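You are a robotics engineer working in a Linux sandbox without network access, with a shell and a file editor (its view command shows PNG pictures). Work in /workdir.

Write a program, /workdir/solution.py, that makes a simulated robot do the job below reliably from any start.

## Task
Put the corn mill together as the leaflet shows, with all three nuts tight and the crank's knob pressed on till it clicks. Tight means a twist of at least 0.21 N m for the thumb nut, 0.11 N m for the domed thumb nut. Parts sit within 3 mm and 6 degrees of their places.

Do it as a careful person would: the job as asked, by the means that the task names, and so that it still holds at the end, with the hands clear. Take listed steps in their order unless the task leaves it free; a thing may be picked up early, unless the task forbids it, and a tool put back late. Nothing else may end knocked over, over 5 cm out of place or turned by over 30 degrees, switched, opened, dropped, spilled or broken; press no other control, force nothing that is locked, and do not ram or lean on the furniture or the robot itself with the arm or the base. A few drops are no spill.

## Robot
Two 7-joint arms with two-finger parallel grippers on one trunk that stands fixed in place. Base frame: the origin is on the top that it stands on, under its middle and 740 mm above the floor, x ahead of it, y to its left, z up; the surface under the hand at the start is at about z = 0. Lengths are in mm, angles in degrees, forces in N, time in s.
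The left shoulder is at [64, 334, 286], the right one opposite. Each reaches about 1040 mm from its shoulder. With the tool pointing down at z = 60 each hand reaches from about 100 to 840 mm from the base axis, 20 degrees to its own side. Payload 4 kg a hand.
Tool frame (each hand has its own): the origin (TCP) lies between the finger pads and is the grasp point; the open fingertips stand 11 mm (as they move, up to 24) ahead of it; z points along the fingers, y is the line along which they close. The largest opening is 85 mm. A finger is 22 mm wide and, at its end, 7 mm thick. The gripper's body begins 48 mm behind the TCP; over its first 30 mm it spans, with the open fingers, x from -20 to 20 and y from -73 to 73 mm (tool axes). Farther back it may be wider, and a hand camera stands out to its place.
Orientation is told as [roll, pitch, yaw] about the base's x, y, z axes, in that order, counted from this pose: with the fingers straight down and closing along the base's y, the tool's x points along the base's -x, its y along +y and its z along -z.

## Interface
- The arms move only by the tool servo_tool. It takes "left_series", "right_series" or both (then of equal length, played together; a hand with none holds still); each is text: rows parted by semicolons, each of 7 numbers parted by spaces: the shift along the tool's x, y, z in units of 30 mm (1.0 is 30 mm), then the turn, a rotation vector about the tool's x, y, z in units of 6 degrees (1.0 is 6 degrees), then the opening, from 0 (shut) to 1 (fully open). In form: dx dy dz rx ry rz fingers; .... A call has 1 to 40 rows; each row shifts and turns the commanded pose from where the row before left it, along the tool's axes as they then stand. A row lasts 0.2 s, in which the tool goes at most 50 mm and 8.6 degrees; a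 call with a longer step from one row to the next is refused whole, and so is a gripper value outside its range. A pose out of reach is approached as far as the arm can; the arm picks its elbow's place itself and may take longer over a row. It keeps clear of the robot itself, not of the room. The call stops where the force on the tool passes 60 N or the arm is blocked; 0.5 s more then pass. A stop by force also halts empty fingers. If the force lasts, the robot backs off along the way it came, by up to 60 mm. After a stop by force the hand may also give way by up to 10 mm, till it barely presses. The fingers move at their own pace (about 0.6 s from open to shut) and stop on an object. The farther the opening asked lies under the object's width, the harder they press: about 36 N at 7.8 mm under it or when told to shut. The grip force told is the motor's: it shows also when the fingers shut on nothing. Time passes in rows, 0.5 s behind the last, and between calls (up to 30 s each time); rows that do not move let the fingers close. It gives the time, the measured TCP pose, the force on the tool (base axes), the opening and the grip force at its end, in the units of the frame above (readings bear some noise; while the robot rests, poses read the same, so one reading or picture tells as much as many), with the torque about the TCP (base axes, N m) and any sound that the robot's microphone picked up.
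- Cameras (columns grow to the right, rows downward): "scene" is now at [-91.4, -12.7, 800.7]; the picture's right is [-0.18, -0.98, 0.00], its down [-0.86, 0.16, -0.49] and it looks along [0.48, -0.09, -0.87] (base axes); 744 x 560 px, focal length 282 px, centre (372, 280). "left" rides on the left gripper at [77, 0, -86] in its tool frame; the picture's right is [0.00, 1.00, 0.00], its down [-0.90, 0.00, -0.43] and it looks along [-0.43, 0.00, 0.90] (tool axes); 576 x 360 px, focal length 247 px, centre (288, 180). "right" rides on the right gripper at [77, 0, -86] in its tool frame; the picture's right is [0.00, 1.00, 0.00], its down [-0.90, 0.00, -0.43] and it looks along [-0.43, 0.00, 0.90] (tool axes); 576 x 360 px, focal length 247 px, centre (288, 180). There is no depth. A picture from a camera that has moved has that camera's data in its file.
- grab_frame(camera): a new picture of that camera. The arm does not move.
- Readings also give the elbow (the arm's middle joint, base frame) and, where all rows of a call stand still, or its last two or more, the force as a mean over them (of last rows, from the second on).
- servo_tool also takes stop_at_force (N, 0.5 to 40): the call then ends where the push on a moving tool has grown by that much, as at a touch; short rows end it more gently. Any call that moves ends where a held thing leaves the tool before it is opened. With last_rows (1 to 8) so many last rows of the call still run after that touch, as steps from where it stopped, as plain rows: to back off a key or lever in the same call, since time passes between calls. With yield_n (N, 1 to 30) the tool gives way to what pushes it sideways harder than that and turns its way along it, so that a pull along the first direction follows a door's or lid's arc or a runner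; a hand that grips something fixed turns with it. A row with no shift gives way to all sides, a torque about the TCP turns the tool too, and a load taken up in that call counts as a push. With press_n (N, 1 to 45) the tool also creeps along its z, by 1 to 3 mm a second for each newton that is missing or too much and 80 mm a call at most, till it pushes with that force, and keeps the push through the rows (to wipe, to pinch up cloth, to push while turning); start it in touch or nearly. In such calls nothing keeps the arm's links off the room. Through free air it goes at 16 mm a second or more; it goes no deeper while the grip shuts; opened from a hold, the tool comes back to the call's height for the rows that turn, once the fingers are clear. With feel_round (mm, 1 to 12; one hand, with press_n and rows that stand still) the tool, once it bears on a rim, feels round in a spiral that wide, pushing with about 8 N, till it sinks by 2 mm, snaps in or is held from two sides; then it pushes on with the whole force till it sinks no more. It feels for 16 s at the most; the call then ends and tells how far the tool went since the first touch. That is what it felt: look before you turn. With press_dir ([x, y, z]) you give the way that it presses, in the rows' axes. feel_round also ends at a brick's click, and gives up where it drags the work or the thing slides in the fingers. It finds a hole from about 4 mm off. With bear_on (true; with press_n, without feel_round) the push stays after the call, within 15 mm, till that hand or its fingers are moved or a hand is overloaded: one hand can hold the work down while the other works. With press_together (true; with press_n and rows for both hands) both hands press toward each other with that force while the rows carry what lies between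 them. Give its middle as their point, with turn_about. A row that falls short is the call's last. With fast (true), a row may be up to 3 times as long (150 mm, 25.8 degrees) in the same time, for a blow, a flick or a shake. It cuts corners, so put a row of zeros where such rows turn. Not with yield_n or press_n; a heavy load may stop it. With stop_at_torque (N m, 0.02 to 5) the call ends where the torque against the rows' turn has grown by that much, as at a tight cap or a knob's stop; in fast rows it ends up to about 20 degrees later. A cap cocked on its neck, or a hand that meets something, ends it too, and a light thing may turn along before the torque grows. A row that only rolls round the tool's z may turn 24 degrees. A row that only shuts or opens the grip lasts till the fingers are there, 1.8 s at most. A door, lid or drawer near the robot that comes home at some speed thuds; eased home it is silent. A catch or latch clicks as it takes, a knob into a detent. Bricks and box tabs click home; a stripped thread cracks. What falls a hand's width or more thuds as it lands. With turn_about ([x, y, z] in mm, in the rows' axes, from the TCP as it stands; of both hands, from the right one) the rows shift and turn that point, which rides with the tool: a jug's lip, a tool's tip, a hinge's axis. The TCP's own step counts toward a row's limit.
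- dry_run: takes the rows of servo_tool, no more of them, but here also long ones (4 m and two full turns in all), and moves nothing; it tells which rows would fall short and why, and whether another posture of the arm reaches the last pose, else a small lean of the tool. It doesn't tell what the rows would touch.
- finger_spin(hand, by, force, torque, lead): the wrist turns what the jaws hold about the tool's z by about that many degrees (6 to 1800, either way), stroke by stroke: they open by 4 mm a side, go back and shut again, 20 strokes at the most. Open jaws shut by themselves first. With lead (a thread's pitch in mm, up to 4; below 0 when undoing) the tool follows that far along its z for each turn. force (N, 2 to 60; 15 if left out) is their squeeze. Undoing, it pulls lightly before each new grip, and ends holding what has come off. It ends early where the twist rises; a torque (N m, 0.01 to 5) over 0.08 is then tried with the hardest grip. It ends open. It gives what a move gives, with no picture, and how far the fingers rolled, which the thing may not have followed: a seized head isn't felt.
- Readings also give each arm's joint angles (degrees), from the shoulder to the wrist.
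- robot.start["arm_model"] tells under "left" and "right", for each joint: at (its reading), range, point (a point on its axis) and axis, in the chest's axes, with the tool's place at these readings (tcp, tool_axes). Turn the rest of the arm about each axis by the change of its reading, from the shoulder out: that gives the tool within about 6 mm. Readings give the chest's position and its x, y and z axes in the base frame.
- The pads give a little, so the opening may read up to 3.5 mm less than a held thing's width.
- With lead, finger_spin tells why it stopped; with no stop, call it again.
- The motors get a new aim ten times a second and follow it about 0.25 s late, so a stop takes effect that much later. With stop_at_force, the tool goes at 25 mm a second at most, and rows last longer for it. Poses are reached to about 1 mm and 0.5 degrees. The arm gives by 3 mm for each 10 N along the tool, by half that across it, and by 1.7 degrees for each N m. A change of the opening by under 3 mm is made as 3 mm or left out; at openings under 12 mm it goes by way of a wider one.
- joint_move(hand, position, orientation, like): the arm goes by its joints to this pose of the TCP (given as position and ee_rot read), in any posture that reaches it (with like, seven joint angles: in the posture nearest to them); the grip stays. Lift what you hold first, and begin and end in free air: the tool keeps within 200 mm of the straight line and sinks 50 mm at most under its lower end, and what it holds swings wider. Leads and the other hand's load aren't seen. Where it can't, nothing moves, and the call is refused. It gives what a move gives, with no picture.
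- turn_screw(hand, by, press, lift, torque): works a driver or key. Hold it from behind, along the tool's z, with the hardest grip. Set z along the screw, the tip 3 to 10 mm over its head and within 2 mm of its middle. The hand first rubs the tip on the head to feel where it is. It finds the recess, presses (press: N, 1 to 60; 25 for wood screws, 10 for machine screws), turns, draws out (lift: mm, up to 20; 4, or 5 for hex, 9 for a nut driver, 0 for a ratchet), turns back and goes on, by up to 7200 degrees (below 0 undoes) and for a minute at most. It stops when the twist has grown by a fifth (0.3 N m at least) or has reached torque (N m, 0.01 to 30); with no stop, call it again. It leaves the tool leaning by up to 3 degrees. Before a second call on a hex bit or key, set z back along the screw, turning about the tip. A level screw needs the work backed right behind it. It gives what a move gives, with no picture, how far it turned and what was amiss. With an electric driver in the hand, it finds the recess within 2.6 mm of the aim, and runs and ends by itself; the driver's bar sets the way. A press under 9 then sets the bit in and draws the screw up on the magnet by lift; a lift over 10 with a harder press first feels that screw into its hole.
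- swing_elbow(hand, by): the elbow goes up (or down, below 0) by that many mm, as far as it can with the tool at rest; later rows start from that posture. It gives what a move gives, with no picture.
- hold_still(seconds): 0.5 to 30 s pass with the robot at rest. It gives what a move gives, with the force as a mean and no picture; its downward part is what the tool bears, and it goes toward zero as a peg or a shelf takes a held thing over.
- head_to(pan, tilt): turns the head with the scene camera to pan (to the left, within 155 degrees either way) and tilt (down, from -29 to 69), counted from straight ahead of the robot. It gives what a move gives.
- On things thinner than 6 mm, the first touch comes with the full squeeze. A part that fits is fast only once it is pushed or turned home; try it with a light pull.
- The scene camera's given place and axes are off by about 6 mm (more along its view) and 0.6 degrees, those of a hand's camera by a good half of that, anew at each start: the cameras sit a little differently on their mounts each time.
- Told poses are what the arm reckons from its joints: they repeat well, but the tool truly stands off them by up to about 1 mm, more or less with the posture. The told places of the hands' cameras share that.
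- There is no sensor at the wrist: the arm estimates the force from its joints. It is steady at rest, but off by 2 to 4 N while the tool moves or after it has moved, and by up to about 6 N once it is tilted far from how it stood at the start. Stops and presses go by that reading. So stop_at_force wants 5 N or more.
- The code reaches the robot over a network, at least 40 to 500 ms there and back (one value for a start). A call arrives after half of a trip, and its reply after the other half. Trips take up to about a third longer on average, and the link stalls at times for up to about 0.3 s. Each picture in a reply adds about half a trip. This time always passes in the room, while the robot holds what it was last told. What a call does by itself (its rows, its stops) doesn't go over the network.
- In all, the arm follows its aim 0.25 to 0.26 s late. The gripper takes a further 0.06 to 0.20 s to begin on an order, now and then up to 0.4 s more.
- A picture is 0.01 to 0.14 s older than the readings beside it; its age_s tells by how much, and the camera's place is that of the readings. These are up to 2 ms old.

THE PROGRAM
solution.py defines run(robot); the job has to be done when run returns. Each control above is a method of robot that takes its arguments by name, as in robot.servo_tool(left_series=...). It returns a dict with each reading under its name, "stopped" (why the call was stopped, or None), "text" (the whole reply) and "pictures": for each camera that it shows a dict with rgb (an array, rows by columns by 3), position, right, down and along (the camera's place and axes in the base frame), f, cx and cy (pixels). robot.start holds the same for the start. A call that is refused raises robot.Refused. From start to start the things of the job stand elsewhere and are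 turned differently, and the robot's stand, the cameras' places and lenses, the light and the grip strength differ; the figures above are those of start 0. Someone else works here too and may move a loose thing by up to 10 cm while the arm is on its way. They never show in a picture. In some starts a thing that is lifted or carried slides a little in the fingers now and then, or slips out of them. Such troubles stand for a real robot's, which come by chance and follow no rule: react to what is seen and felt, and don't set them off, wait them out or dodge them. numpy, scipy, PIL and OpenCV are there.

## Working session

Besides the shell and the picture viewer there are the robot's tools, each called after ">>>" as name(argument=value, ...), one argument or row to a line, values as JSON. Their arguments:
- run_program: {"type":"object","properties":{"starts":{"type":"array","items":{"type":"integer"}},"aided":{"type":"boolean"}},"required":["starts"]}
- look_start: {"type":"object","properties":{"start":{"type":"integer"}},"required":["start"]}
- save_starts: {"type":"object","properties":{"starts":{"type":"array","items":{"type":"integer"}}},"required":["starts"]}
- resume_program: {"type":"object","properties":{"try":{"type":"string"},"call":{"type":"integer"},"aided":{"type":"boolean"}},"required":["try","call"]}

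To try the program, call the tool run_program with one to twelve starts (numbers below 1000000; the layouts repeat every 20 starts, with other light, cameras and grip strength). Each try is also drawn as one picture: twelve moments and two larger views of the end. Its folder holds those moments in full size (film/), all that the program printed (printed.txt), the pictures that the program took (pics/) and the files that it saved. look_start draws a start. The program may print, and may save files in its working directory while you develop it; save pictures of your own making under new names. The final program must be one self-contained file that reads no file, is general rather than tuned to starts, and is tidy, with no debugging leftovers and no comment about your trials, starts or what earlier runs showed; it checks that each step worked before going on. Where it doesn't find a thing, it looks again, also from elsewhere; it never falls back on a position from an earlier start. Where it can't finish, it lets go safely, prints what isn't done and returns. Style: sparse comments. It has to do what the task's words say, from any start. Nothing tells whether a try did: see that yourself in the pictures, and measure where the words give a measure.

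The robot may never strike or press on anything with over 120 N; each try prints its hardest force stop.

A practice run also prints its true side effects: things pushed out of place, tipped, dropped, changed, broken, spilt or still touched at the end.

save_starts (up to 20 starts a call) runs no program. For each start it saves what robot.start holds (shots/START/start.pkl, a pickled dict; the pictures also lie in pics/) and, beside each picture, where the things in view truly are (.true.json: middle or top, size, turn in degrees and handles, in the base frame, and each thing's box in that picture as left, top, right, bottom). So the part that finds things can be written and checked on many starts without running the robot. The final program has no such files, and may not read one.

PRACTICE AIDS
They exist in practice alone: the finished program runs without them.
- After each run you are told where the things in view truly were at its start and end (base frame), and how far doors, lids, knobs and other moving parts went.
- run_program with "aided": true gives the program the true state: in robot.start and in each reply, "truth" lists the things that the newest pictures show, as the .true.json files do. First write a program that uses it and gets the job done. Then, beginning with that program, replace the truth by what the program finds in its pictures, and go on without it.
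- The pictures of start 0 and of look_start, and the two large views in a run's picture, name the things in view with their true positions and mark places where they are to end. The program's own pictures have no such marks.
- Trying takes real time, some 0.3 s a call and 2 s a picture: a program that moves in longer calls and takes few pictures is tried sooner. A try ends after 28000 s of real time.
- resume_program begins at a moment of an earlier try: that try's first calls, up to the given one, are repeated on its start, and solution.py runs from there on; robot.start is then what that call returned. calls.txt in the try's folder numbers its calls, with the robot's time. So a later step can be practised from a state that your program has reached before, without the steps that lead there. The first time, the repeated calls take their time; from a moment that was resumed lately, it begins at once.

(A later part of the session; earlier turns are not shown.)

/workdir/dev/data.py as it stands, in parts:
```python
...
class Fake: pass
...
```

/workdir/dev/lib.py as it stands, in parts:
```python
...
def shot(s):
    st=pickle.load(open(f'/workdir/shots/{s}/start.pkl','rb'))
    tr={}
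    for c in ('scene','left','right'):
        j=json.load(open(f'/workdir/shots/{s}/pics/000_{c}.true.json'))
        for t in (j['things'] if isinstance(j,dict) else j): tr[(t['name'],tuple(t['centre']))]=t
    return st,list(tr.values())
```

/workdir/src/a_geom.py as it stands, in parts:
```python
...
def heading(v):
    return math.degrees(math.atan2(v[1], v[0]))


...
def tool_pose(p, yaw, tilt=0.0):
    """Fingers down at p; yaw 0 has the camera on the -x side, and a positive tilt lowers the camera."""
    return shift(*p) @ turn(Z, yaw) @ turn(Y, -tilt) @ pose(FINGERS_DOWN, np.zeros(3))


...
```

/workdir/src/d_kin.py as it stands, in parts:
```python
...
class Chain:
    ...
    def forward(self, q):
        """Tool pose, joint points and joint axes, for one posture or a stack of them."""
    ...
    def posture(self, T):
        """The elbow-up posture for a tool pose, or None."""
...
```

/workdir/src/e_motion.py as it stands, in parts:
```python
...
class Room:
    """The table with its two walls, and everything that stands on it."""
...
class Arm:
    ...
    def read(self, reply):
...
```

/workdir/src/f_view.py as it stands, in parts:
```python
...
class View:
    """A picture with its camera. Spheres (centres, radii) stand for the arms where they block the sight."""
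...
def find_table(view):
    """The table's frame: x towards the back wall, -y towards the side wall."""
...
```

```bash
cd /workdir && cat src/f_view.py src/g_fit.py src/h_find.py
```

```text
# ---------------------------------------------------------------- pictures

def sureness(contrast):
    squared = np.maximum(contrast, 0) ** 2
    return squared / (squared + 0.014 ** 2)


class View:
    """A picture with its camera. Spheres (centres, radii) stand for the arms where they block the sight."""
    DIRECTIONS = circle(1, 0, np.pi / 12)[:12, :2]

    def __init__(self, picture):
        self.rgb, self.spheres = picture['rgb'].astype(np.float32), None
        self.f, self.centre = picture['f'], np.array([picture['cx'], picture['cy']]) - 0.5
        axes = np.array([picture['right'], picture['down'], picture['along']]).T
        self.T = pose(Rotation.from_matrix(axes).as_matrix(), picture['position'])
        self.size = np.array(self.rgb.shape[1::-1])

    @property
    def eye(self):
        return self.T[:3, 3]

    def shows(self, points, things=(), border=4):
        pixels = self.project(points)
        shown = np.all((pixels > border) & (pixels < self.size - 1 - border), 1) & ((points - self.eye) @ self.T[:3, 2] > 20)
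        if self.spheres is not None:
            centres, radii = self.spheres[0] - self.eye, self.spheres[1]
            rays = points[shown] - self.eye
            along = np.clip(unit(rays) @ centres.T, 0, np.linalg.norm(rays, axis=1)[:, None])
            shown[shown] = np.all(np.sum(centres ** 2, 1) + along * (along - 2 * unit(rays) @ centres.T) > radii ** 2, 1)
        for thing in things:
            shown[shown] = ~thing.hides(points[shown], self.eye, -1.0)
        return shown

    def contrast(self):
        """Relative contrast across each of the directions, as pictures stacked on each other."""
        soft = cv2.GaussianBlur(self.rgb, (0, 0), 0.7)
        light = 8 * (cv2.GaussianBlur(soft.mean(2), (0, 0), 5) + 30)
        gx, gy = cv2.Sobel(soft, -1, 1, 0), cv2.Sobel(soft, -1, 0, 1)
        xx, xy, yy = [np.mean(a * b, 2) / light ** 2 for a, b in ((gx, gx), (gx, gy), (gy, gy))]
        across = [np.sqrt(np.abs(xx * c * c + 2 * xy * c * s + yy * s * s)) for c, s in self.DIRECTIONS.tolist()]
        return np.maximum(np.array(across) - 0.8 * np.roll(across, len(across) // 2, 0), 0)

    def ridges(self):
        """How surely a sharp edge lies at each pixel, for each direction."""
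        ridges = []
        for contrast, direction in zip(self.contrast, self.DIRECTIONS):
            near, far = [[cv2.warpAffine(contrast, np.c_[np.eye(2), s * by * direction], contrast.shape[::-1])
                          for s in (-1, 1)] for by in (1, 3)]
            ridge = sureness(contrast - np.minimum(*far)) * (contrast >= np.maximum(*near))
            ridges.append(np.maximum(ridge, 0.6 * cv2.dilate(ridge, np.ones((3, 3)))))
        return np.array(ridges)

    def direction(self, normals):
        count = len(self.DIRECTIONS)
        return np.rint(np.arctan2(normals[..., 1], normals[..., 0]) / np.pi * count).astype(int) % count

    def project(self, points):
        p = (points - self.T[:3, 3]) @ self.T[:3, :3]
        return self.centre + self.f * p[..., :2] / np.maximum(p[..., 2:], 1.0)

    def on_level(self, pixels, z=0.0):
        rays = np.concatenate([(pixels - self.centre) / self.f, np.ones_like(pixels[..., :1])], -1) @ self.T[:3, :3].T
        return self.T[:3, 3] + rays * ((z - self.T[2, 3]) / np.minimum(rays[..., 2], -1e-3))[..., None]

    def pixels(self):
        return np.stack(np.meshgrid(np.arange(self.size[0]), np.arange(self.size[1])), -1).astype(float)


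def find_table(view):
    """The table's frame: x towards the back wall, -y towards the side wall."""
    log = np.log(cv2.GaussianBlur(view.rgb, (0, 0), 1.5) + 4)
    over_red, over_both = log[..., 1] - log[..., 0], log[..., 1] - (log[..., 0] + log[..., 2]) / 2
    ground = view.on_level(view.pixels())
    ahead = (np.abs(ground[..., 0] - 250) < 200) & (np.abs(ground[..., 1]) < 300)
    green = (over_both > 0.6 * np.median(over_both[ahead])) & (over_red > np.median(over_red[ahead]) - 0.12)
    green &= np.linalg.norm(ground[..., :2], axis=-1) < 1300
    green = cv2.morphologyEx(green.astype(np.uint8), cv2.MORPH_OPEN, np.ones((5, 5)))
    _, labels, stats, _ = cv2.connectedComponentsWithStats(green)
    green = (green > 0) & (stats[labels, cv2.CC_STAT_AREA] > 300)
    middle, sides, angle = cv2.minAreaRect(ground[green][:, :2].astype(np.float32))
    if np.abs(np.sort(sides) / 2 - Room.HALF).max() > 40:
        return None
    return shift(*middle) @ turn(Z, wrap(angle + 90 * (sides[0] > sides[1]), 180))


class Outline:
    """Those edges of a thing that a view should show."""

    def __init__(self, view, thing, others=(), spacing=2.5, edges=None):
        self.view, self.thing, self.edges, self.share = view, thing, edges, 1.0
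        if edges is None:
            eye = apply(inverse(thing.T), view.eye)
            edges = thing.model.edges(eye, spacing * np.linalg.norm(eye - thing.model.middle) / view.f)
            edges = edges[~thing.model.hides(edges[:, :3], eye)]
            self.edges = edges[view.shows(apply(thing.T, edges[:, :3]), [o for o in others if o is not thing])]
            self.share = len(self.edges) / max(len(edges), 1)

    def pixels(self, T=None):
        T = self.thing.T if T is None else T
        return self.view.project(self.edges[:, :3] @ np.swapaxes(T[..., :3, :3], -1, -2) + T[..., None, :3, 3])

    def normals(self, T=None):
        T = self.thing.T if T is None else T
        along = self.view.project(apply(T, self.edges[:, :3] + 0.1 * self.edges[:, 3:])) - self.pixels(T)
        return unit(along[:, ::-1] * [1, -1])

    def match(self, reach):
        """For each point the picture's nearest clear edge: its pixel, the normal, and how sure it is."""
        pixels, normals, (width, height) = self.pixels(), self.normals(), self.view.size
        offsets = np.arange(-round(4 * reach) - 6, round(4 * reach) + 7) / 2
        probes = np.clip(pixels[:, None] + offsets[:, None] * normals[:, None], 1, [width - 2, height - 2])
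        probes[..., 1] += self.view.direction(normals)[:, None] * height
        c = cv2.remap(self.view.contrast.reshape(-1, width), probes.astype(np.float32), None, cv2.INTER_CUBIC)
        before, here, after = c[:, 5:-7], c[:, 6:-6], c[:, 7:-5]
        sure = sureness(here - np.minimum(c[:, :-12], c[:, 12:])) * ((here > before) & (here >= after))
        peaks = offsets[6:-6] + 0.25 * (after - before) / np.maximum(2 * here - before - after, 1e-6)
        best = np.arange(len(c)), np.argmax(sure * np.abs(here) ** 0.25 * np.exp(-0.5 * (offsets[6:-6] / reach) ** 2), 1)
        return pixels + np.clip(peaks[best], -2 * reach, 2 * reach)[:, None] * normals, normals, sure[best]

    def score(self):
        """The share of the edges that the picture bears out."""
        if len(self.edges) < 8:
            return 0.0
        targets, _, sure = self.match(1.0)
        return float(np.mean(sure * np.exp(-np.sum((targets - self.pixels()) ** 2, 1) / (2 * 0.7 ** 2))))

    def rough_scores(self, T, shifts):
        """Scores of the pose T under many small shifts."""
        poses = np.tile(T, (len(shifts), 1, 1))
        poses[:, :3, 3] += shifts
        u, v = np.clip(np.rint(self.pixels(poses)).astype(int), 0, self.view.size - 1).transpose(2, 0, 1)
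        return self.view.ridges[self.view.direction(self.normals(T)), v, u].mean(1)


def adjust(outlines, place, spread, reaches=(2.5, 1.5, 1.0, 0.7)):
    """Finds the numbers, of the given spread about 0, with which place() lays the outlines on the pictures."""
    outlines, spread = [o for o in outlines if len(o.edges)], np.asarray(spread, float)
    x = np.zeros(len(spread))
    for reach in reaches if outlines else ():
        place(x)
        targets, normals, sure = map(np.concatenate, zip(*[o.match(reach) for o in outlines]))

        def misses(values):
            place(values)
            return np.sum((np.vstack([o.pixels() for o in outlines]) - targets) * normals, 1)
        miss = misses(x)
        J = np.stack([(misses(x + step) - miss) * 100 for step in np.eye(len(x)) / 100], 1)
        step = np.zeros(len(x))
        for _ in range(4):
            weighted = J.T * sure / (1 + ((miss + J @ step) / (0.6 * reach)) ** 2)
            step = -np.linalg.solve(weighted @ J + np.diag(spread ** -2.0), weighted @ miss + x / spread ** 2)
        x += step
    place(x)
    return x


def twist(values):
    """A shift and a turn from six numbers."""
    return shift(*values[:3]) @ turn(values[3:], 1)


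def pad_edges():
    """The edges of the wide open finger pads that their camera sees, in the tool frame."""
    far, near, face, seam, back, root, tip = -9.9, 9.6, 42.25, 45.05, 50.35, -24.9, 9.9
    lines = np.array([[(far, face, root), (far, face, tip)], [(far, face, tip), (near, face, tip)],
                      [(near, face, tip), (near, back, tip)], [(near, seam, root), (near, seam, tip)],
                      [(near, back, root), (near, back, tip)], [(near, seam, root), (near, back, root)]])
    return np.vstack([segment(0.85 * a + 0.15 * b, 0.15 * a + 0.85 * b, 1.0)
                      for side in (-1, 1) for a, b in lines * [1, side, 1]])


def calibrate(arm, views):
    """Finds how the camera sits on the hand from its own open fingers; tells how well they fit."""
    outlines = [Outline(view, Thing(MAST, view.tool), edges=pad_edges()) for view in views]
    told, across = arm.camera, np.arange(-10, 10.1, 0.5)
    shifts = np.array(list(itertools.product(across, across, range(-18, 19, 2))))

    def place(values):
        arm.camera = told @ twist(values + rough)
        for view in views:
            view.T = view.tool @ arm.camera
    rough = np.zeros(6)
    place(rough)
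    rough[:3] = shifts[np.argmax(sum(o.rough_scores(o.thing.T, -shifts @ o.view.T[:3, :3].T) for o in outlines))]
    adjust(outlines, place, [3, 3, 5, 0.2, 0.2, 0.3], (2, 1.5, 1, 1, 0.7))
    return np.mean([o.score() for o in outlines])


# ---------------------------------------------------------------- finding things

# Log red and log blue over green, counted from the table's: the two ends of a look's range, and its width.
LOOKS = {'grey': ((0.11, 0.08), (0.15, 0.13), 0.06), 'cream': ((0.10, 0.06), (0.18, -0.08), 0.06),
         'wood': ((0.22, -0.14), (0.50, -0.60), 0.08), 'brass': ((0.10, -0.08), (0.40, -1.00), 0.10),
         'brown': ((0.28, 0.00), (0.70, -0.35), 0.12), 'red': ((0.25, -0.02), (1.70, -0.08), 0.08)}
CELL = 2.0


def colour_masks(view, room):
    log = np.log(cv2.GaussianBlur(view.rgb, (0, 0), 0.8) + 8)
    chroma = log[..., [0, 2]] - log[..., [1]]
    ground = view.on_level(view.pixels()[::3, ::3].reshape(-1, 2))
    free = view.shows(ground, [room.mast], border=-1)
    table = chroma[::3, ::3].reshape(-1, 2)[free & (room.edge_distance(ground) > 0)]
    if len(table) < 100:
        return {look: np.zeros(chroma.shape[:2], np.float32) for look in LOOKS}
    chroma -= np.median(table[table.sum(1) < np.percentile(table.sum(1), 15) + 0.12], 0)
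    free = cv2.resize(free.reshape(chroma[::3, ::3, 0].shape).astype(np.float32), tuple(view.size.tolist()))
    masks = {}
    for look, (a, b, width) in LOOKS.items():
        way = np.subtract(b, a)
        off = chroma - a - np.clip((chroma - a) @ way / (way @ way), 0, 1)[..., None] * way
        foreign = np.clip(np.linalg.norm(chroma, axis=-1) / 0.05 - 1, 0, 1)
        masks[look] = (np.exp(-0.5 * np.sum(off ** 2, -1) / width ** 2) * foreign * free).astype(np.float32)
    return masks


@functools.cache
def top_view(model, tilt):
    """The pose of a thing that rests at this tilt, the height of its top, and templates of that top by yaw."""
    rest = turn(Y, tilt) @ shift(*-model.middle)
    rest = raised(rest, -apply(rest, model.hull)[:, 2].min()) if tilt else shift(*-model.middle[:2])
    n = math.ceil((np.linalg.norm(apply(rest, model.hull)[:, :2], axis=1).max() + 10) / CELL)
    ticks, levels = np.arange(-n, n + 1) * CELL, np.arange(1.0, apply(rest, model.hull)[:, 2].max(), 1.5)
    points = apply(inverse(rest), np.stack(np.meshgrid(ticks, ticks, levels), -1))
    heights = (np.any([s.distance(points) < 0.5 for s in model.solids if s.look == model.look], 0) * levels).max(-1)
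    top = (heights > 0).astype(np.float32)
    rim = cv2.dilate(top, np.ones((9, 9))) - cv2.dilate(top, np.ones((3, 3)))
    if model.look == 'grey' and tilt in (0, 180):  # steel mirrors the table, except on top
        top *= heights > np.percentile(heights[heights > 0], 80) - 3
    template = top / top.sum() - 0.7 * rim / rim.sum()
    period = (model.period or 1) if tilt in (0, 180) else 360
    yaws = np.linspace(0, period, math.ceil(period / min(20, 1000 / model.radius)), endpoint=False)
    turned = [cv2.warpAffine(template, cv2.getRotationMatrix2D((n, n), -yaw, 1), template.shape) for yaw in yaws]
    return rest, np.percentile(heights[top > 0], [50, 90]).mean(), dict(zip(yaws, turned))


def guesses(view, room, model, tilt, count):
    """Poses at which the picture has a patch of the thing's colour and shape."""
    rest, level, templates = top_view(model, tilt)
    xs, ys = [np.arange(max(-half, at - 480), min(half, at + 480), CELL)
              for half, at in zip(room.HALF + 40, apply(inverse(room.table), view.eye))]
    points = apply(room.table, np.stack(np.meshgrid(xs, ys, [level]), -1)[:, :, 0])
    plan = cv2.remap(view.masks[model.look], view.project(points).astype(np.float32), None, cv2.INTER_LINEAR)
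    answers = np.array([cv2.filter2D(plan, -1, t, borderType=cv2.BORDER_CONSTANT) for t in templates.values()])
    best, found = answers.max(0), []
    for _ in range(count):
        i, j = np.unravel_index(best.argmax(), best.shape)
        if best[i, j] < 0.2:
            break
        yaw = list(templates)[answers[:, i, j].argmax()] + heading(room.table[:, 0])
        found.append(shift(*points[i, j, :2]) @ turn(Z, yaw) @ rest)
        cv2.circle(best, (int(j), int(i)), round(model.radius / CELL / 2) + 4, 0, -1)
    return found


def spun(thing, degrees):
    """The thing's pose, turned about the upright through its middle."""
    return shift(*thing.centre) @ turn(Z, degrees) @ shift(*-thing.centre) @ thing.T


def has_yaw(thing):
    return bool(thing.model.period) or abs(thing.T[2, 2]) < 0.9


def seek(thing, views, others, reach, turns=(0,)):
    """Slides and turns the thing on its level to where its edges lie best on the pictures'."""
    best = -1.0, thing.T
    for T in [spun(thing, angle) for angle in turns]:
        trial = Thing(thing.model, T)
        outlines = [Outline(view, trial, others, 3 + thing.model.radius / 20) for view in views]
        outlines = [o for o in outlines if len(o.edges) > 4]
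        if outlines:
            step = 1.2 * min(np.linalg.norm(o.view.eye - trial.centre) / o.view.f for o in outlines)
            ticks = np.arange(-math.ceil(reach / step), math.ceil(reach / step) + 1) * step
            shifts = np.stack(np.meshgrid(ticks, ticks, [0]), -1).reshape(-1, 3)
            scores = sum(o.rough_scores(T, shifts) * o.share for o in outlines) / (sum(o.share for o in outlines) + 0.1)
            if scores.max() > best[0]:
                best = scores.max(), shift(*shifts[scores.argmax()]) @ T
    thing.T = best[1]


def settle(thing, views, others):
    """Fits the thing's place on its level; tells how well the pictures bear it out, and how much of it they show."""
    start, centre = thing.T, thing.centre

    def place(values):
        thing.T = shift(*centre) @ twist([values[0], values[1], 0, 0, 0, values[2]]) @ shift(*-centre) @ start
    outlines = [Outline(view, thing, others) for view in views]
    adjust(outlines, place, [3, 3, 4 if has_yaw(thing) else 1e-3], (2, 1.3, 1, 0.7))
    return support(outlines)


def support(outlines):
    shares = np.array([o.share for o in outlines])
    return float(shares @ [o.score() for o in outlines] / max(shares.sum(), 1e-6)), float(shares.max(initial=0))


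def sightings(view, room, model, tilt, count, others):
    """Things of this shape that the picture may show, each with its score."""
    found = []
    for T in guesses(view, room, model, tilt, count):
        thing = Thing(model, T)
        if any(other.distance(thing.centre[None])[0] < -5 for other in others):
            continue
        turns = [0]
        if has_yaw(thing):
            flips = (0, 90, 180, 270) if model is DRAWER else (0, 180) if tilt or model.period == 360 else (0,)
            turns = [flip + k * min(8, 300 / model.radius) for flip in flips for k in (-2, -1, 0, 1, 2)]
        seek(thing, [view], others, 6 + 0.13 * model.radius, turns)
        thing.score, thing.share = settle(thing, [view], others)
        if thing.score > 0.3 and thing.share > 0.3 and room.edge_distance(thing.centre) > 0:
            found.append(thing)
    return found
```

```bash
cd /workdir && cat dev/lib.py dev/data.py dev/survey_core.py dev/run_survey.py dev/t_find.py dev/mont.py
```

```text
import glob,pickle,json,sys,time
import numpy as np
np.set_printoptions(precision=2,suppress=True,linewidth=170)
for f in sorted(glob.glob('/workdir/src/*.py')):
    exec(compile(open(f).read(),f,'exec'))
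def shot(s):
    st=pickle.load(open(f'/workdir/shots/{s}/start.pkl','rb'))
    tr={}
    for c in ('scene','left','right'):
        j=json.load(open(f'/workdir/shots/{s}/pics/000_{c}.true.json'))
        for t in (j['things'] if isinstance(j,dict) else j): tr[(t['name'],tuple(t['centre']))]=t
    return st,list(tr.values())
exec(open('/workdir/dev/lib.py').read())
NAMES={'corn mill case':'CASE','meal drawer':'DRAWER','ring burr':'RING_BURR','spindle':'SPINDLE','cone burr':'CONE_BURR','hopper':'HOPPER','sleeve':'SLEEVE','bridge':'BRIDGE','brass bush':'BUSH','thumb nut':'THUMB_NUT','setting ring':'SETTING_RING','crank':'CRANK','domed thumb nut':'DOMED_NUT','crank knob':'KNOB','leaflet':'LEAFLET'}
def true_pose(t):
    n=t['name']; c=np.array(t['centre'],float)
    T=shift(c[0],c[1],0)@turn(Z,t['yaw'])
    if n=='spindle': T=raised(T,8)
    if n=='crank': T=T@shift(-40)
    if n=='crank knob': T=shift(*c)@turn(Z,t['yaw'])@turn(Y,-t['tilt'])@shift(z=-22.5)
    return T
class Fake: pass
NOM=shift(77,0,-86)@turn(Y,-25.5)@turn(Z,90)
def load_run(name):
    d=pickle.load(open(f'/workdir/runs/{name}/log.pkl','rb'))
    r=Fake(); r.start=d['start']; room=Room(d['table']); arms=[Arm(r,n,room) for n in ('left','right')]
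    views=[]; truth={}
    for e in [dict(truth=d['start'].get('truth'))]+d['log']:
        for t in e['truth'] or []:
            if t['name'] in NAMES: truth.setdefault((t['name'],round(t['centre'][0]),round(t['centre'][1])),t)
    for e in d['log']:
        for i,a in enumerate(arms):
            a.q=e['q'][i]; a.gap=e['gap'][i] if isinstance(e.get('gap'),list) else 85.3
        arm={'left':arms[0],'right':arms[1]}.get(e['hand'])
        if arm: arm.T=e['T']; arm.camera=NOM
        v=room.view(e['pic'],arm); v.told=v.T; v.tag=e.get('tag',''); v.tool=e['T']; v.hand=e['hand']; views.append(v)
    things=[]
    for t in truth.values():
        if any(o.t['name']==t['name'] and np.linalg.norm(np.array(o.t['centre'])-t['centre'])<10 for o in things): continue
        th=Thing(globals()[NAMES[t['name']]],true_pose(t)); th.t=t; things.append(th)
        if t['name']=='spindle':
            h=Thing(HOLDER,raised(th.T,-8)); h.t=dict(t,name='holder'); things.append(h)
    return room,views,things
def overlay(view,outlines,box=None,size=480,gamma=.75):
    px=np.vstack([o.pixels() for o in outlines]) if outlines else np.array([[0,0],view.size])
    lo,hi=(px.min(0)-8,px.max(0)+8) if box is None else map(np.array,box)
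    c=(lo+hi)/2; k=size/(hi-lo).max(); sg=-1 if view.T[2,1]>0 else 1
    M=np.array([[sg*k,0,size/2-sg*k*c[0]],[0,sg*k,size/2-sg*k*c[1]]])
    im=cv2.warpAffine((255*(view.rgb/255)**gamma).astype('u1'),M,(size,size),flags=cv2.INTER_CUBIC)
    for o in outlines:
        for p in o.pixels()@M[:,:2].T+M[:,2]: cv2.circle(im,tuple(np.rint(p*16).astype(int)),16,(0,255,255),-1,cv2.LINE_AA,4)
    return im
def label(im,t): cv2.putText(im,t,(3,14),0,.45,(255,255,0)); return im
sys.path.insert(0,'/workdir/dev'); from grid import tile
def seek_o(o,R=8,step=1.):
    g=np.array([(x,y,0) for x in np.arange(-R,R+.1,step) for y in np.arange(-R,R+.1,step)])
    s=o.rough_scores(o.thing.T,g); o.thing.T=shift(*g[s.argmax()])@o.thing.T
def load_cal(run):
    room,views,things=load_run(run)
    for a in room.arms:
        vs=[v for v in views if v.arm is a]
        if vs: calibrate(a,vs[:2])
        for v in vs: v.T=v.tool@a.camera
    return room,views,things

def table_cells(room):
    cells = apply(room.table, [(x, y, 10) for x in range(-385, 386, 22) for y in range(-583, 584, 22)])
    return cells[room.fixed_distance(cells) > 10]


def stations(room, arm, cells):
    found = []
    for x, y in itertools.product(range(-300, 301, 100), range(-500, 501, 100)):
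        p = apply(room.table, [x, y, 0])
        azimuth = heading(p - arm.chain.shoulder)
        for twist in (-90, 0, 90):
            for z in (250, 320):
                T = tool_pose(p + z * Z, azimuth + 180 + twist, -10)
                q = arm.chain.posture(T)
                if q is not None and room.clearance(arm, q, hand_spheres(FULL_GAP), other=False)[0] > 25:
                    arm.lens.T = T @ arm.camera
                    u, v = arm.lens.project(cells).T
                    found.append((arm, T, q, (u > 20) & (u < 556) & (v > 15) & (v < 225) & in_range(arm.lens, cells)))
                    break
    return found


def in_range(view, cells):
    return np.linalg.norm(cells - view.eye, axis=1) < 500


def best_station(options, worth):
    def gain(option):
        arm, T, q, covers = option
        return worth[covers].sum() / (1 + np.abs(q - arm.q).max() / 250)
    return sorted(options, key=gain, reverse=True)

import pickle
def run(robot):
    room = Room(find_table(View(robot.start['pictures']['scene'])))
    room.things = [Thing(Model('z', Box((0, 150), (-290, 290), (0, 300), T=shift(170) @ turn(Y, 27)), Box((170, 400), (-290, 290), (0, 20)), period=360), room.table)]
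    arms = [Arm(robot, n, room) for n in ('left', 'right')]
    log = []
    def snap(a=None):
        name = a.name if a else 'scene'
        o = robot.grab_frame(camera=name)
        log.append(dict(hand=name, T=a and a.T, q=[b.q for b in arms], gap=[b.gap for b in arms], pic=o['pictures'][name], truth=o.get('truth')))
        return room.view(o['pictures'][name], a)
    def park(a):
        goal = np.r_[a.PARK[:6], np.clip(a.q[6], -120, 120)]
        if np.abs(goal - a.q)[:6].max() > 12:
            for via in a.joint_way(goal, floor=200):
                r = a.joint_step(via); print(a.name, 'park', r, np.abs(a.q - via).max().round(1))
    try:
        for a in arms:
            if a.T[2, 3] < 330: a.line(raised(a.T, 330 - a.T[2, 3]))
        for a in arms: park(a)
        snap()
        cells = table_cells(room)
        cells = cells[room.things[0].distance(cells) > -5]
        options = sum((stations(room, a, cells) for a in arms), [])
        worth = np.ones(len(cells))
        while worth.sum() > 60 and len(log) < 11:
            for arm, T, q, covers in best_station(options, worth):
                twin = arms[arm is arms[0]]
                way = arm.joint_way(q, floor=200) if room.clearance(arm, q, arm.spheres())[0] > 20 else None
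                if way is None:
                    park(twin)
                    way = arm.joint_way(q, floor=200) if room.clearance(arm, q, arm.spheres())[0] > 20 else None
                if way: break
            for via in way:
                r = arm.joint_step(via, T if via is q else None); print(arm.name, T[:3, 3].round(), r, np.abs(arm.q - via).max().round(1))
            v = snap(arm)
            worth[v.shows(cells, border=15) & in_range(v, cells) | covers] = 0
            print(worth.sum(), arm.reply['time'])
    finally:
        pickle.dump(dict(log=log, table=room.table, start={k: v for k, v in robot.start.items()}), open('log.pkl', 'wb'))
exec(open('dev/data.py').read())
KINDS=[(CASE,0,1),(DRAWER,0,1),(HOPPER,0,1),(HOLDER,0,1),(BRIDGE,0,1),(CRANK,0,1),(KNOB,83,1),(RING_BURR,0,1),(CONE_BURR,0,1),(SLEEVE,0,2),(BUSH,0,1),(THUMB_NUT,0,2),(SETTING_RING,0,1),(DOMED_NUT,0,1)]
ims=[];good={};bad={};miss={};tm={}
for run in sys.argv[1:]:
    room,views,things=load_cal(run)
    for k,v in enumerate(views):
        if v.hand=='scene': continue
        v.masks=colour_masks(v,room)
        for m,tilt,n in KINDS:
            t0=time.time(); F=sightings(v,room,m,tilt,n+(1 if m.radius>40 else 4),[]); tm[m.name]=tm.get(m.name,0)+time.time()-t0
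            tr=[t for t in things if t.model is m]
            hit=set()
            for f in F:
                t=min(tr,key=lambda t:np.linalg.norm(t.centre-f.centre)) if tr else None
                ok=t and np.linalg.norm(t.centre-f.centre)<5 and (not has_yaw(t) or abs(wrap(heading(t.T[:,2 if m is KNOB else 0])-heading(f.T[:,2 if m is KNOB else 0]),m.period or 360))<6)
                if ok: good.setdefault(m.name,[]).append(round(f.score*100)); hit.add(t)
                else:
                    o=min(things,key=lambda t:np.linalg.norm(v.project(t.centre)-v.project(f.centre)))
                    if f.score>.45: bad.setdefault(m.name,[]).append('%d:%s'%(f.score*100,o.name[:6]))
            for t in tr:
                if t not in hit and np.linalg.norm(t.centre-v.eye)<480 and Outline(v,t,things).share>.85: 
                    miss.setdefault(m.name,[]).append((run[4:],k)); o=Outline(v,t,things); px=o.pixels(); box=(px.min(0)-10,px.max(0)+10)
                    near=[f for f in F if np.linalg.norm(f.centre-t.centre)<40]
                    ims.append(label(overlay(v,[Outline(v,f) for f in near[:1]],box,230),'%s %.2f %s'%(m.name,o.score(),[(round(f.score,2)) for f in near])))
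                    rgb=v.rgb; v.rgb=np.dstack([v.masks[m.look]*255]*3); ims.append(overlay(v,[o],box,230)); v.rgb=rgb
for m,_,_ in KINDS: print(m.name,'%.0fs'%tm[m.name],sorted(good.get(m.name,[])),'\n    BAD',sorted(bad.get(m.name,[]))[::-1][:10],'MISS',miss.get(m.name,''))

if ims: tile(ims[:64],8)
import sys
from PIL import Image, ImageDraw
def mont(files,out,cols=3,rot=False,scale=1.0,crop=None):
    ims=[Image.open(f).convert('RGB') for f in files]
    if crop: ims=[i.crop(crop) for i in ims]
    if rot: ims=[i.rotate(180) for i in ims]
    ims=[i.resize((int(i.width*scale),int(i.height*scale)),Image.LANCZOS) for i in ims]
    w=max(i.width for i in ims);h=max(i.height for i in ims)
    M=Image.new('RGB',(cols*w,-(-len(ims)//cols)*h))
    for k,i in enumerate(ims):
        ImageDraw.Draw(i).text((3,3),files[k].split('/')[-1],fill=(255,255,0))
        M.paste(i,((k%cols)*w,(k//cols)*h))
    M.save(out)
if __name__=='__main__':
    import argparse
    a=argparse.ArgumentParser();a.add_argument('f',nargs='+');a.add_argument('-o',default='m.png');a.add_argument('-c',type=int,default=3);a.add_argument('-r',action='store_true');a.add_argument('-s',type=float,default=1.0);a.add_argument('--crop',type=int,nargs=4)
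    a=a.parse_args();mont(a.f,a.o,a.c,a.r,a.s,a.crop)
```

View /workdir/start0/pics/000_scene.png

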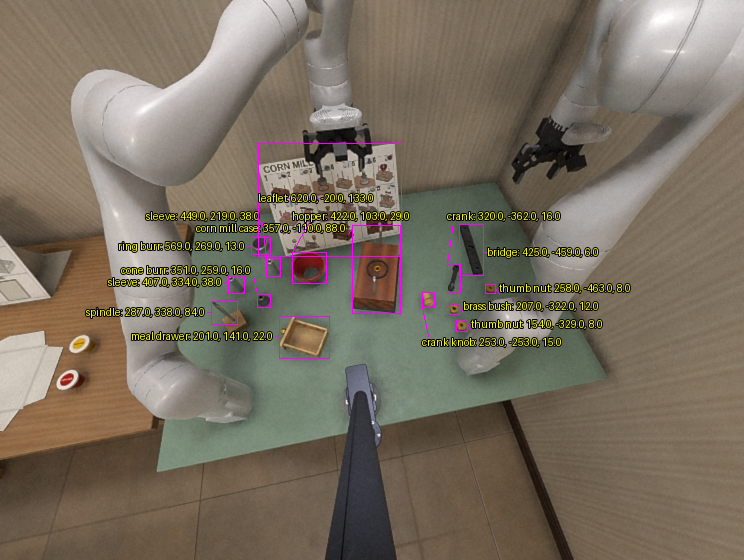

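```bash
cd /workdir && ls runs/003_start0 runs/003_start0/pics runs/004_start3/pics runs/005_start0/pics pics; cat shots/0/pics/000_scene.true.json | head -c 3000; cat dev/grid.py
```

```text
pics:

runs/003_start0:
calls.txt
film
film.png
pics
printed.txt
solution.py

runs/003_start0/pics:
000_left.json
000_left.png
000_right.json
000_right.png
000_scene.json
000_scene.png
002_left.json
002_left.png
004_left.json
004_left.png
007_left.json
007_left.png
009_left.json
009_left.png
012_left.json
012_left.png
014_left.json
014_left.png
017_left.json
017_left.png
019_left.json
019_left.png
021_left.json
021_left.png

runs/004_start3/pics:
000_left.json
000_left.png
000_right.json
000_right.png
000_scene.json
000_scene.png
009_left.json
009_left.png
012_left.json
012_left.png
016_left.json
016_left.png
022_left.json
022_left.png
025_left.json
025_left.png
029_left.json
029_left.png
035_left.json
035_left.png
039_left.json
039_left.png
043_left.json
043_left.png
049_left.json
049_left.png
052_left.json
052_left.png
056_left.json
056_left.png
062_left.json
062_left.png
065_left.json
065_left.png
069_left.json
069_left.png
075_left.json
075_left.png
078_left.json
078_left.png
082_left.json
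082_left.png
088_left.json
088_left.png
092_left.json
092_left.png
096_left.json
096_left.png
102_left.json
102_left.png
105_left.json
105_left.png
109_left.json
109_left.png
115_left.json
115_left.png
118_left.json
118_left.png
122_left.json
122_left.png
130_right.json
130_right.png
134_right.json
134_right.png
137_right.json
137_right.png
143_right.json
143_right.png
147_right.json
147_right.png
150_right.json
150_right.png
156_right.json
156_right.png
159_right.json
159_right.png
162_right.json
162_right.png
168_right.json
168_right.png
171_right.json
171_right.png
175_right.json
175_right.png
180_right.json
180_right.png
183_right.json
183_right.png
187_right.json
187_right.png
192_right.json
192_right.png
195_right.json
195_right.png
199_right.json
199_right.png
204_right.json
204_right.png
207_right.json
207_right.png
211_right.json
211_right.png

runs/005_start0/pics:
000_left.json
000_left.png
000_right.json
000_right.png
000_scene.json
000_scene.png
044_right.json
044_right.png
046_left.json
046_left.png
050_right.json
050_right.png
052_left.json
052_left.png
056_right.json
056_right.png
058_left.json
058_left.png
062_right.json
062_right.png
064_left.json
064_left.png
067_right.json
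067_right.png
070_left.json
070_left.png
073_right.json
073_right.png
076_left.json
076_left.png
081_right.json
081_right.png
085_right.json
085_right.png
088_right.json
088_right.png
092_right.json
092_right.png
095_right.json
095_right.png
099_right.json
099_right.png
102_right.json
102_right.png
106_right.json
106_right.png
{"time_s": 0.0, "things": [{"name": "corn mill case", "centre": [357.0, -110.0, 88.0], "size": [216.0, 136.0, 176.0], "yaw": 163.0, "tilt": 0, "foot_top_z": [0.0, 176.0], "box": [352, 225, 400, 313]}, {"name": "meal drawer", "centre": [201.0, 141.0, 22.0], "size": [92.0, 131.0, 44.0], "yaw": 153.0, "tilt": 0, "foot_top_z": [0.0, 44.0], "box": [279, 316, 329, 358]}, {"name": "ring burr", "centre": [569.0, 269.0, 13.0], "size": [56.0, 56.0, 26.0], "yaw": -39.0, "tilt": 0, "foot_top_z": [0.0, 26.0], "box": [251, 237, 270, 254]}, {"name": "spindle", "centre": [287.0, 338.0, 84.0], "size": [18.0, 18.0, 152.0], "yaw": -64.0, "tilt": 0, "foot_top_z": [8.0, 160.0], "box": [211, 301, 237, 324]}, {"name": "cone burr", "centre": [351.0, 259.0, 16.0], "size": [38.0, 38.0, 32.0], "yaw": -48.0, "tilt": 0, "foot_top_z": [0.0, 32.0], "box": [257, 294, 270, 307]}, {"name": "hopper", "centre": [422.0, 103.0, 29.0], "size": [106.0, 106.0, 57.0], "yaw": -154.0, "tilt": 0, "foot_top_z": [0.0, 57.0], "box": [292, 252, 326, 283]}, {"name": "bridge", "centre": [425.0, -459.0, 6.0], "size": [210.0, 32.0, 12.0], "yaw": -6.0, "tilt": 0, "foot_top_z": [0.0, 12.0], "box": [459, 224, 483, 275]}, {"name": "brass bush", "centre": [207.0, -322.0, 12.0], "size": [27.0, 27.0, 24.0], "yaw": 102.0, "tilt": 0, "foot_top_z": [0.0, 24.0], "box": [449, 304, 459, 314]}, {"name": "crank", "centre": [320.0, -362.0, 16.0], "size": [103.0, 23.0, 32.0], "yaw": 149.0, "tilt": 0, "foot_top_z": [0.0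, 32.0], "box": [447, 264, 460, 292]}, {"name": "sleeve", "centre": [449.0, 219.0, 38.0], "size": [20.0, 19.0, 76.0], "yaw": -91.0, "tilt": 0, "foot_top_z": [0.0, 76.0], "box": [266, 258, 280, 276]}, {"name": "sleeve", "centre": [407.0, 334.0, 38.0], "size": [20.0, 19.0, 76.0], "yaw": -100.0, "tilt": 0, "foot_top_z": [0.0, 76.0], "box": [228, 276, 244, 293]}, {"name": "thumb nut", "centre": [154.0, -329.0, 8.0], "size": [30.0, 30.0, 15.0], "yaw": 38.0, "tilt": 0, "foot_top_z": [0.0, 15.0], "box": [456, 320, 467, 331]}, {"name": "thumb nut", "centre": [258.0, -463.0, 8.0], "size": [30.0, 30.0, 15.0], "yaw": -56.0, "tilt": 0, "foot_top_z": [0.0, 15.0], "box": [485, 284, 495, 293]}, {"name": "crank knob", "centre": [253.0, -253.0, 15.0], "size": [32.0, 32.0, 45.0], "yaw": -2.0, "tilt": 83, "foot_top_z": [-4.0, 34.0], "box": [422, 292, 434, 307]}, {"name": "leaflet", "centre": [620.0, -20.0, 133.0], "size": [420.0, 193.0, 265.0], "yaw": -87.0, "tilt": 0, "foot_top_z": [0.0, 265.0], "box": [258, 143, 401, 256]}]}import pickle,sys,numpy as np,cv2
def rectify(pic,O,U,V,ur,vr,k):
    u,v=np.meshgrid(np.arange(ur[0],ur[1],1/k),np.arange(vr[0],vr[1],1/k))
    P=O+u[...,None]*U+v[...,None]*V-pic['position']
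    z=P@pic['along']
    mx=(pic['cx']-0.5+pic['f']*(P@pic['right'])/z).astype('f4'); my=(pic['cy']-0.5+pic['f']*(P@pic['down'])/z).astype('f4')
    return cv2.remap(pic['rgb'],mx,my,cv2.INTER_CUBIC)
def grid(im,ur,vr,k,step=10,gamma=0.6):
    im=(255*(im/255.)**gamma).astype('u1'); ov=im.copy()
    for u in range(-(-ur[0]//step)*step,ur[1],step):
        x=int(round((u-ur[0])*k)); cv2.line(ov,(x,0),(x,im.shape[0]),(255,0,0) if u%(5*step)==0 else (0,255,255))
    for v in range(-(-vr[0]//step)*step,vr[1],step):
        y=int(round((v-vr[0])*k)); cv2.line(ov,(0,y),(im.shape[1],y),(255,0,0) if v%(5*step)==0 else (0,255,255))
    im=cv2.addWeighted(im,.7,ov,.3,0)
    for u in range(-(-ur[0]//step)*step,ur[1],step):
        if u%(2*step)==0: cv2.putText(im,str(u),(int((u-ur[0])*k)-10,12),0,0.38,(0,0,255))
    for v in range(-(-vr[0]//step)*step,vr[1],step):
        if v%(2*step)==0: cv2.putText(im,str(v),(0,int((v-vr[0])*k)+4),0,0.38,(0,0,255))
    return im
def tile(ts,c,out='m.png'):
    ts=list(ts)
    h=max(t.shape[0] for t in ts); w=max(t.shape[1] for t in ts)
    ts=[cv2.copyMakeBorder(t,0,h-t.shape[0],0,w-t.shape[1],0) for t in ts]
    while len(ts)%c: ts.append(np.zeros_like(ts[0]))
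    cv2.imwrite(out,np.vstack([np.hstack(ts[i:i+c]) for i in range(0,len(ts),c)])[...,::-1])
```

```bash
cd /workdir && export OMP_NUM_THREADS=1 OPENBLAS_NUM_THREADS=1 && cat > /tmp/a.py <<'E'
exec(open('dev/data.py').read())
st,tr=shot(0)
r=Fake(); r.start=st; room=Room(find_table(View(st['pictures']['scene']))); arms=[Arm(r,n,room) for n in ('left','right')]
for a in arms:
    T,p,_=a.chain.forward(a.PARK); print(T[:3,3],p[3],p[5], a.chain.signs, a.chain.shoulder)
t0=time.time()
for i in range(100): q=arms[0].chain.posture(tool_pose([400,100,100],i*3.6))
print((time.time()-t0)*10,'ms')
for s in range(20):
    st,tr=shot(s); tb=find_table(View(st['pictures']['scene']))
    c=[t for t in tr if t['name']=='corn mill case']; d=[t for t in tr if t['name']=='meal drawer']; l=[t for t in tr if t['name']=='leaflet']
    print(s,'table',tb[:2,3].round(),round(heading(tb[:,0])),'case',c and (c[0]['centre'][:2],c[0]['yaw']),'drawer',d and (d[0]['centre'][:2],d[0]['yaw']),'leaflet',l and l[0]['centre'][:2],len({(t['name'],round(t['centre'][0]/5)) for t in tr}))
E
python /tmp/a.py; cat runs/008_start2/calls.txt | head -20
```

```text
[209.89 328.74 432.02] [-97.63 335.38 676.15] [209.86 328.88 741.52] [-1.  1.  1.  1.  1.  1.  1.] [ 60. 330. 286.]
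[ 209.77 -328.67  432.  ] [ -97.68 -335.34  676.15] [ 209.85 -328.84  741.5 ] [ 1.  1. -1.  1. -1.  1. -1.] [  60. -330.  286.]
0.5356359481811523 ms
0 table [313. -84.] 0 case ([357.0, -110.0], 163.0) drawer ([201.0, 141.0], 153.0) leaflet [620.0, -20.0] 15
1 table [280. -91.] 0 case ([333.0, -94.0], 20.0) drawer ([241.0, 116.0], -92.0) leaflet [579.0, -85.0] 16
2 table [285. 112.] 0 case ([390.0, 111.0], -88.0) drawer ([139.0, 195.0], 173.0) leaflet [] 16
3 table [335.  25.] 0 case ([428.0, 1.0], -93.0) drawer ([122.0, 99.0], 158.0) leaflet [] 16
4 table [282.  15.] 0 case ([362.0, 33.0], -95.0) drawer ([233.0, 233.0], -82.0) leaflet [] 16
5 table [327. -26.] 0 case ([329.0, -40.0], -139.0) drawer ([277.0, 190.0], -92.0) leaflet [634.0, -11.0] 16
6 table [330.  73.] 0 case ([416.0, 72.0], -91.0) drawer ([173.0, 36.0], -83.0) leaflet [634.0, 63.0] 16
7 table [ 286. -144.] 45 case ([336.0, -59.0], -44.0) drawer ([-33.0, -201.0], -9.0) leaflet [469.0, 66.0] 16
8 table [338.  67.] 0 case ([395.0, 65.0], -90.0) drawer ([252.0, 281.0], -34.0) leaflet [] 16
9 table [348.  55.] 0 case ([419.0, 74.0], -103.0) drawer ([206.0, 137.0], -83.0) leaflet [631.0, 59.0] 16
10 table [335. -77.] -1 case ([269.0, -94.0], 171.0) drawer ([188.0, 93.0], -125.0) leaflet [631.0, -74.0] 16
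11 table [325. -89.] 0 case ([433.0, -4.0], -90.0) drawer ([160.0, 142.0], 45.0) leaflet [] 16
12 table [ 284. -134.] 0 case ([348.0, -176.0], -81.0) drawer ([137.0, 30.0], 158.0) leaflet [] 16
13 table [ 337. -134.] 0 case ([419.0, -108.0], -107.0) drawer ([210.0, 2.0], 4.0) leaflet [] 16
14 table [347. -26.] 0 case ([408.0, -77.0], -70.0) drawer ([219.0, -23.0], 21.0) leaflet [] 16
15 table [329. -24.] 0 case ([237.0, 41.0], -175.0) drawer ([570.0, 386.0], 64.0) leaflet [] 16
16 table [313.  66.] 0 case ([389.0, 47.0], -93.0) drawer ([214.0, 224.0], -115.0) leaflet [] 16
17 table [ 350. -141.] 1 case ([421.0, -173.0], -77.0) drawer ([261.0, 31.0], -4.0) leaflet [629.0, -135.0] 14
18 table [326. -27.] -1 case ([403.0, -49.0], -95.0) drawer ([191.0, -72.0], 95.0) leaflet [] 16
19 table [285. 102.] 0 case ([385.0, 106.0], -93.0) drawer ([266.0, 362.0], 87.0) leaflet [] 16
1 1.0 s servo_tool
2 2.0 s servo_tool
3 5.0 s joint_move
4 8.3 s joint_move
5 8.6 s grab_frame
6 12.5 s joint_move
7 12.8 s grab_frame
8 17.7 s joint_move
9 18.0 s grab_frame
10 21.0 s joint_move
11 21.3 s grab_frame
12 27.7 s joint_move
13 28.0 s grab_frame
14 32.4 s joint_move
15 32.6 s grab_frame
16 39.2 s joint_move
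17 39.5 s grab_frame
18 45.9 s joint_move
19 46.1 s grab_frame
20 50.0 s joint_move
```

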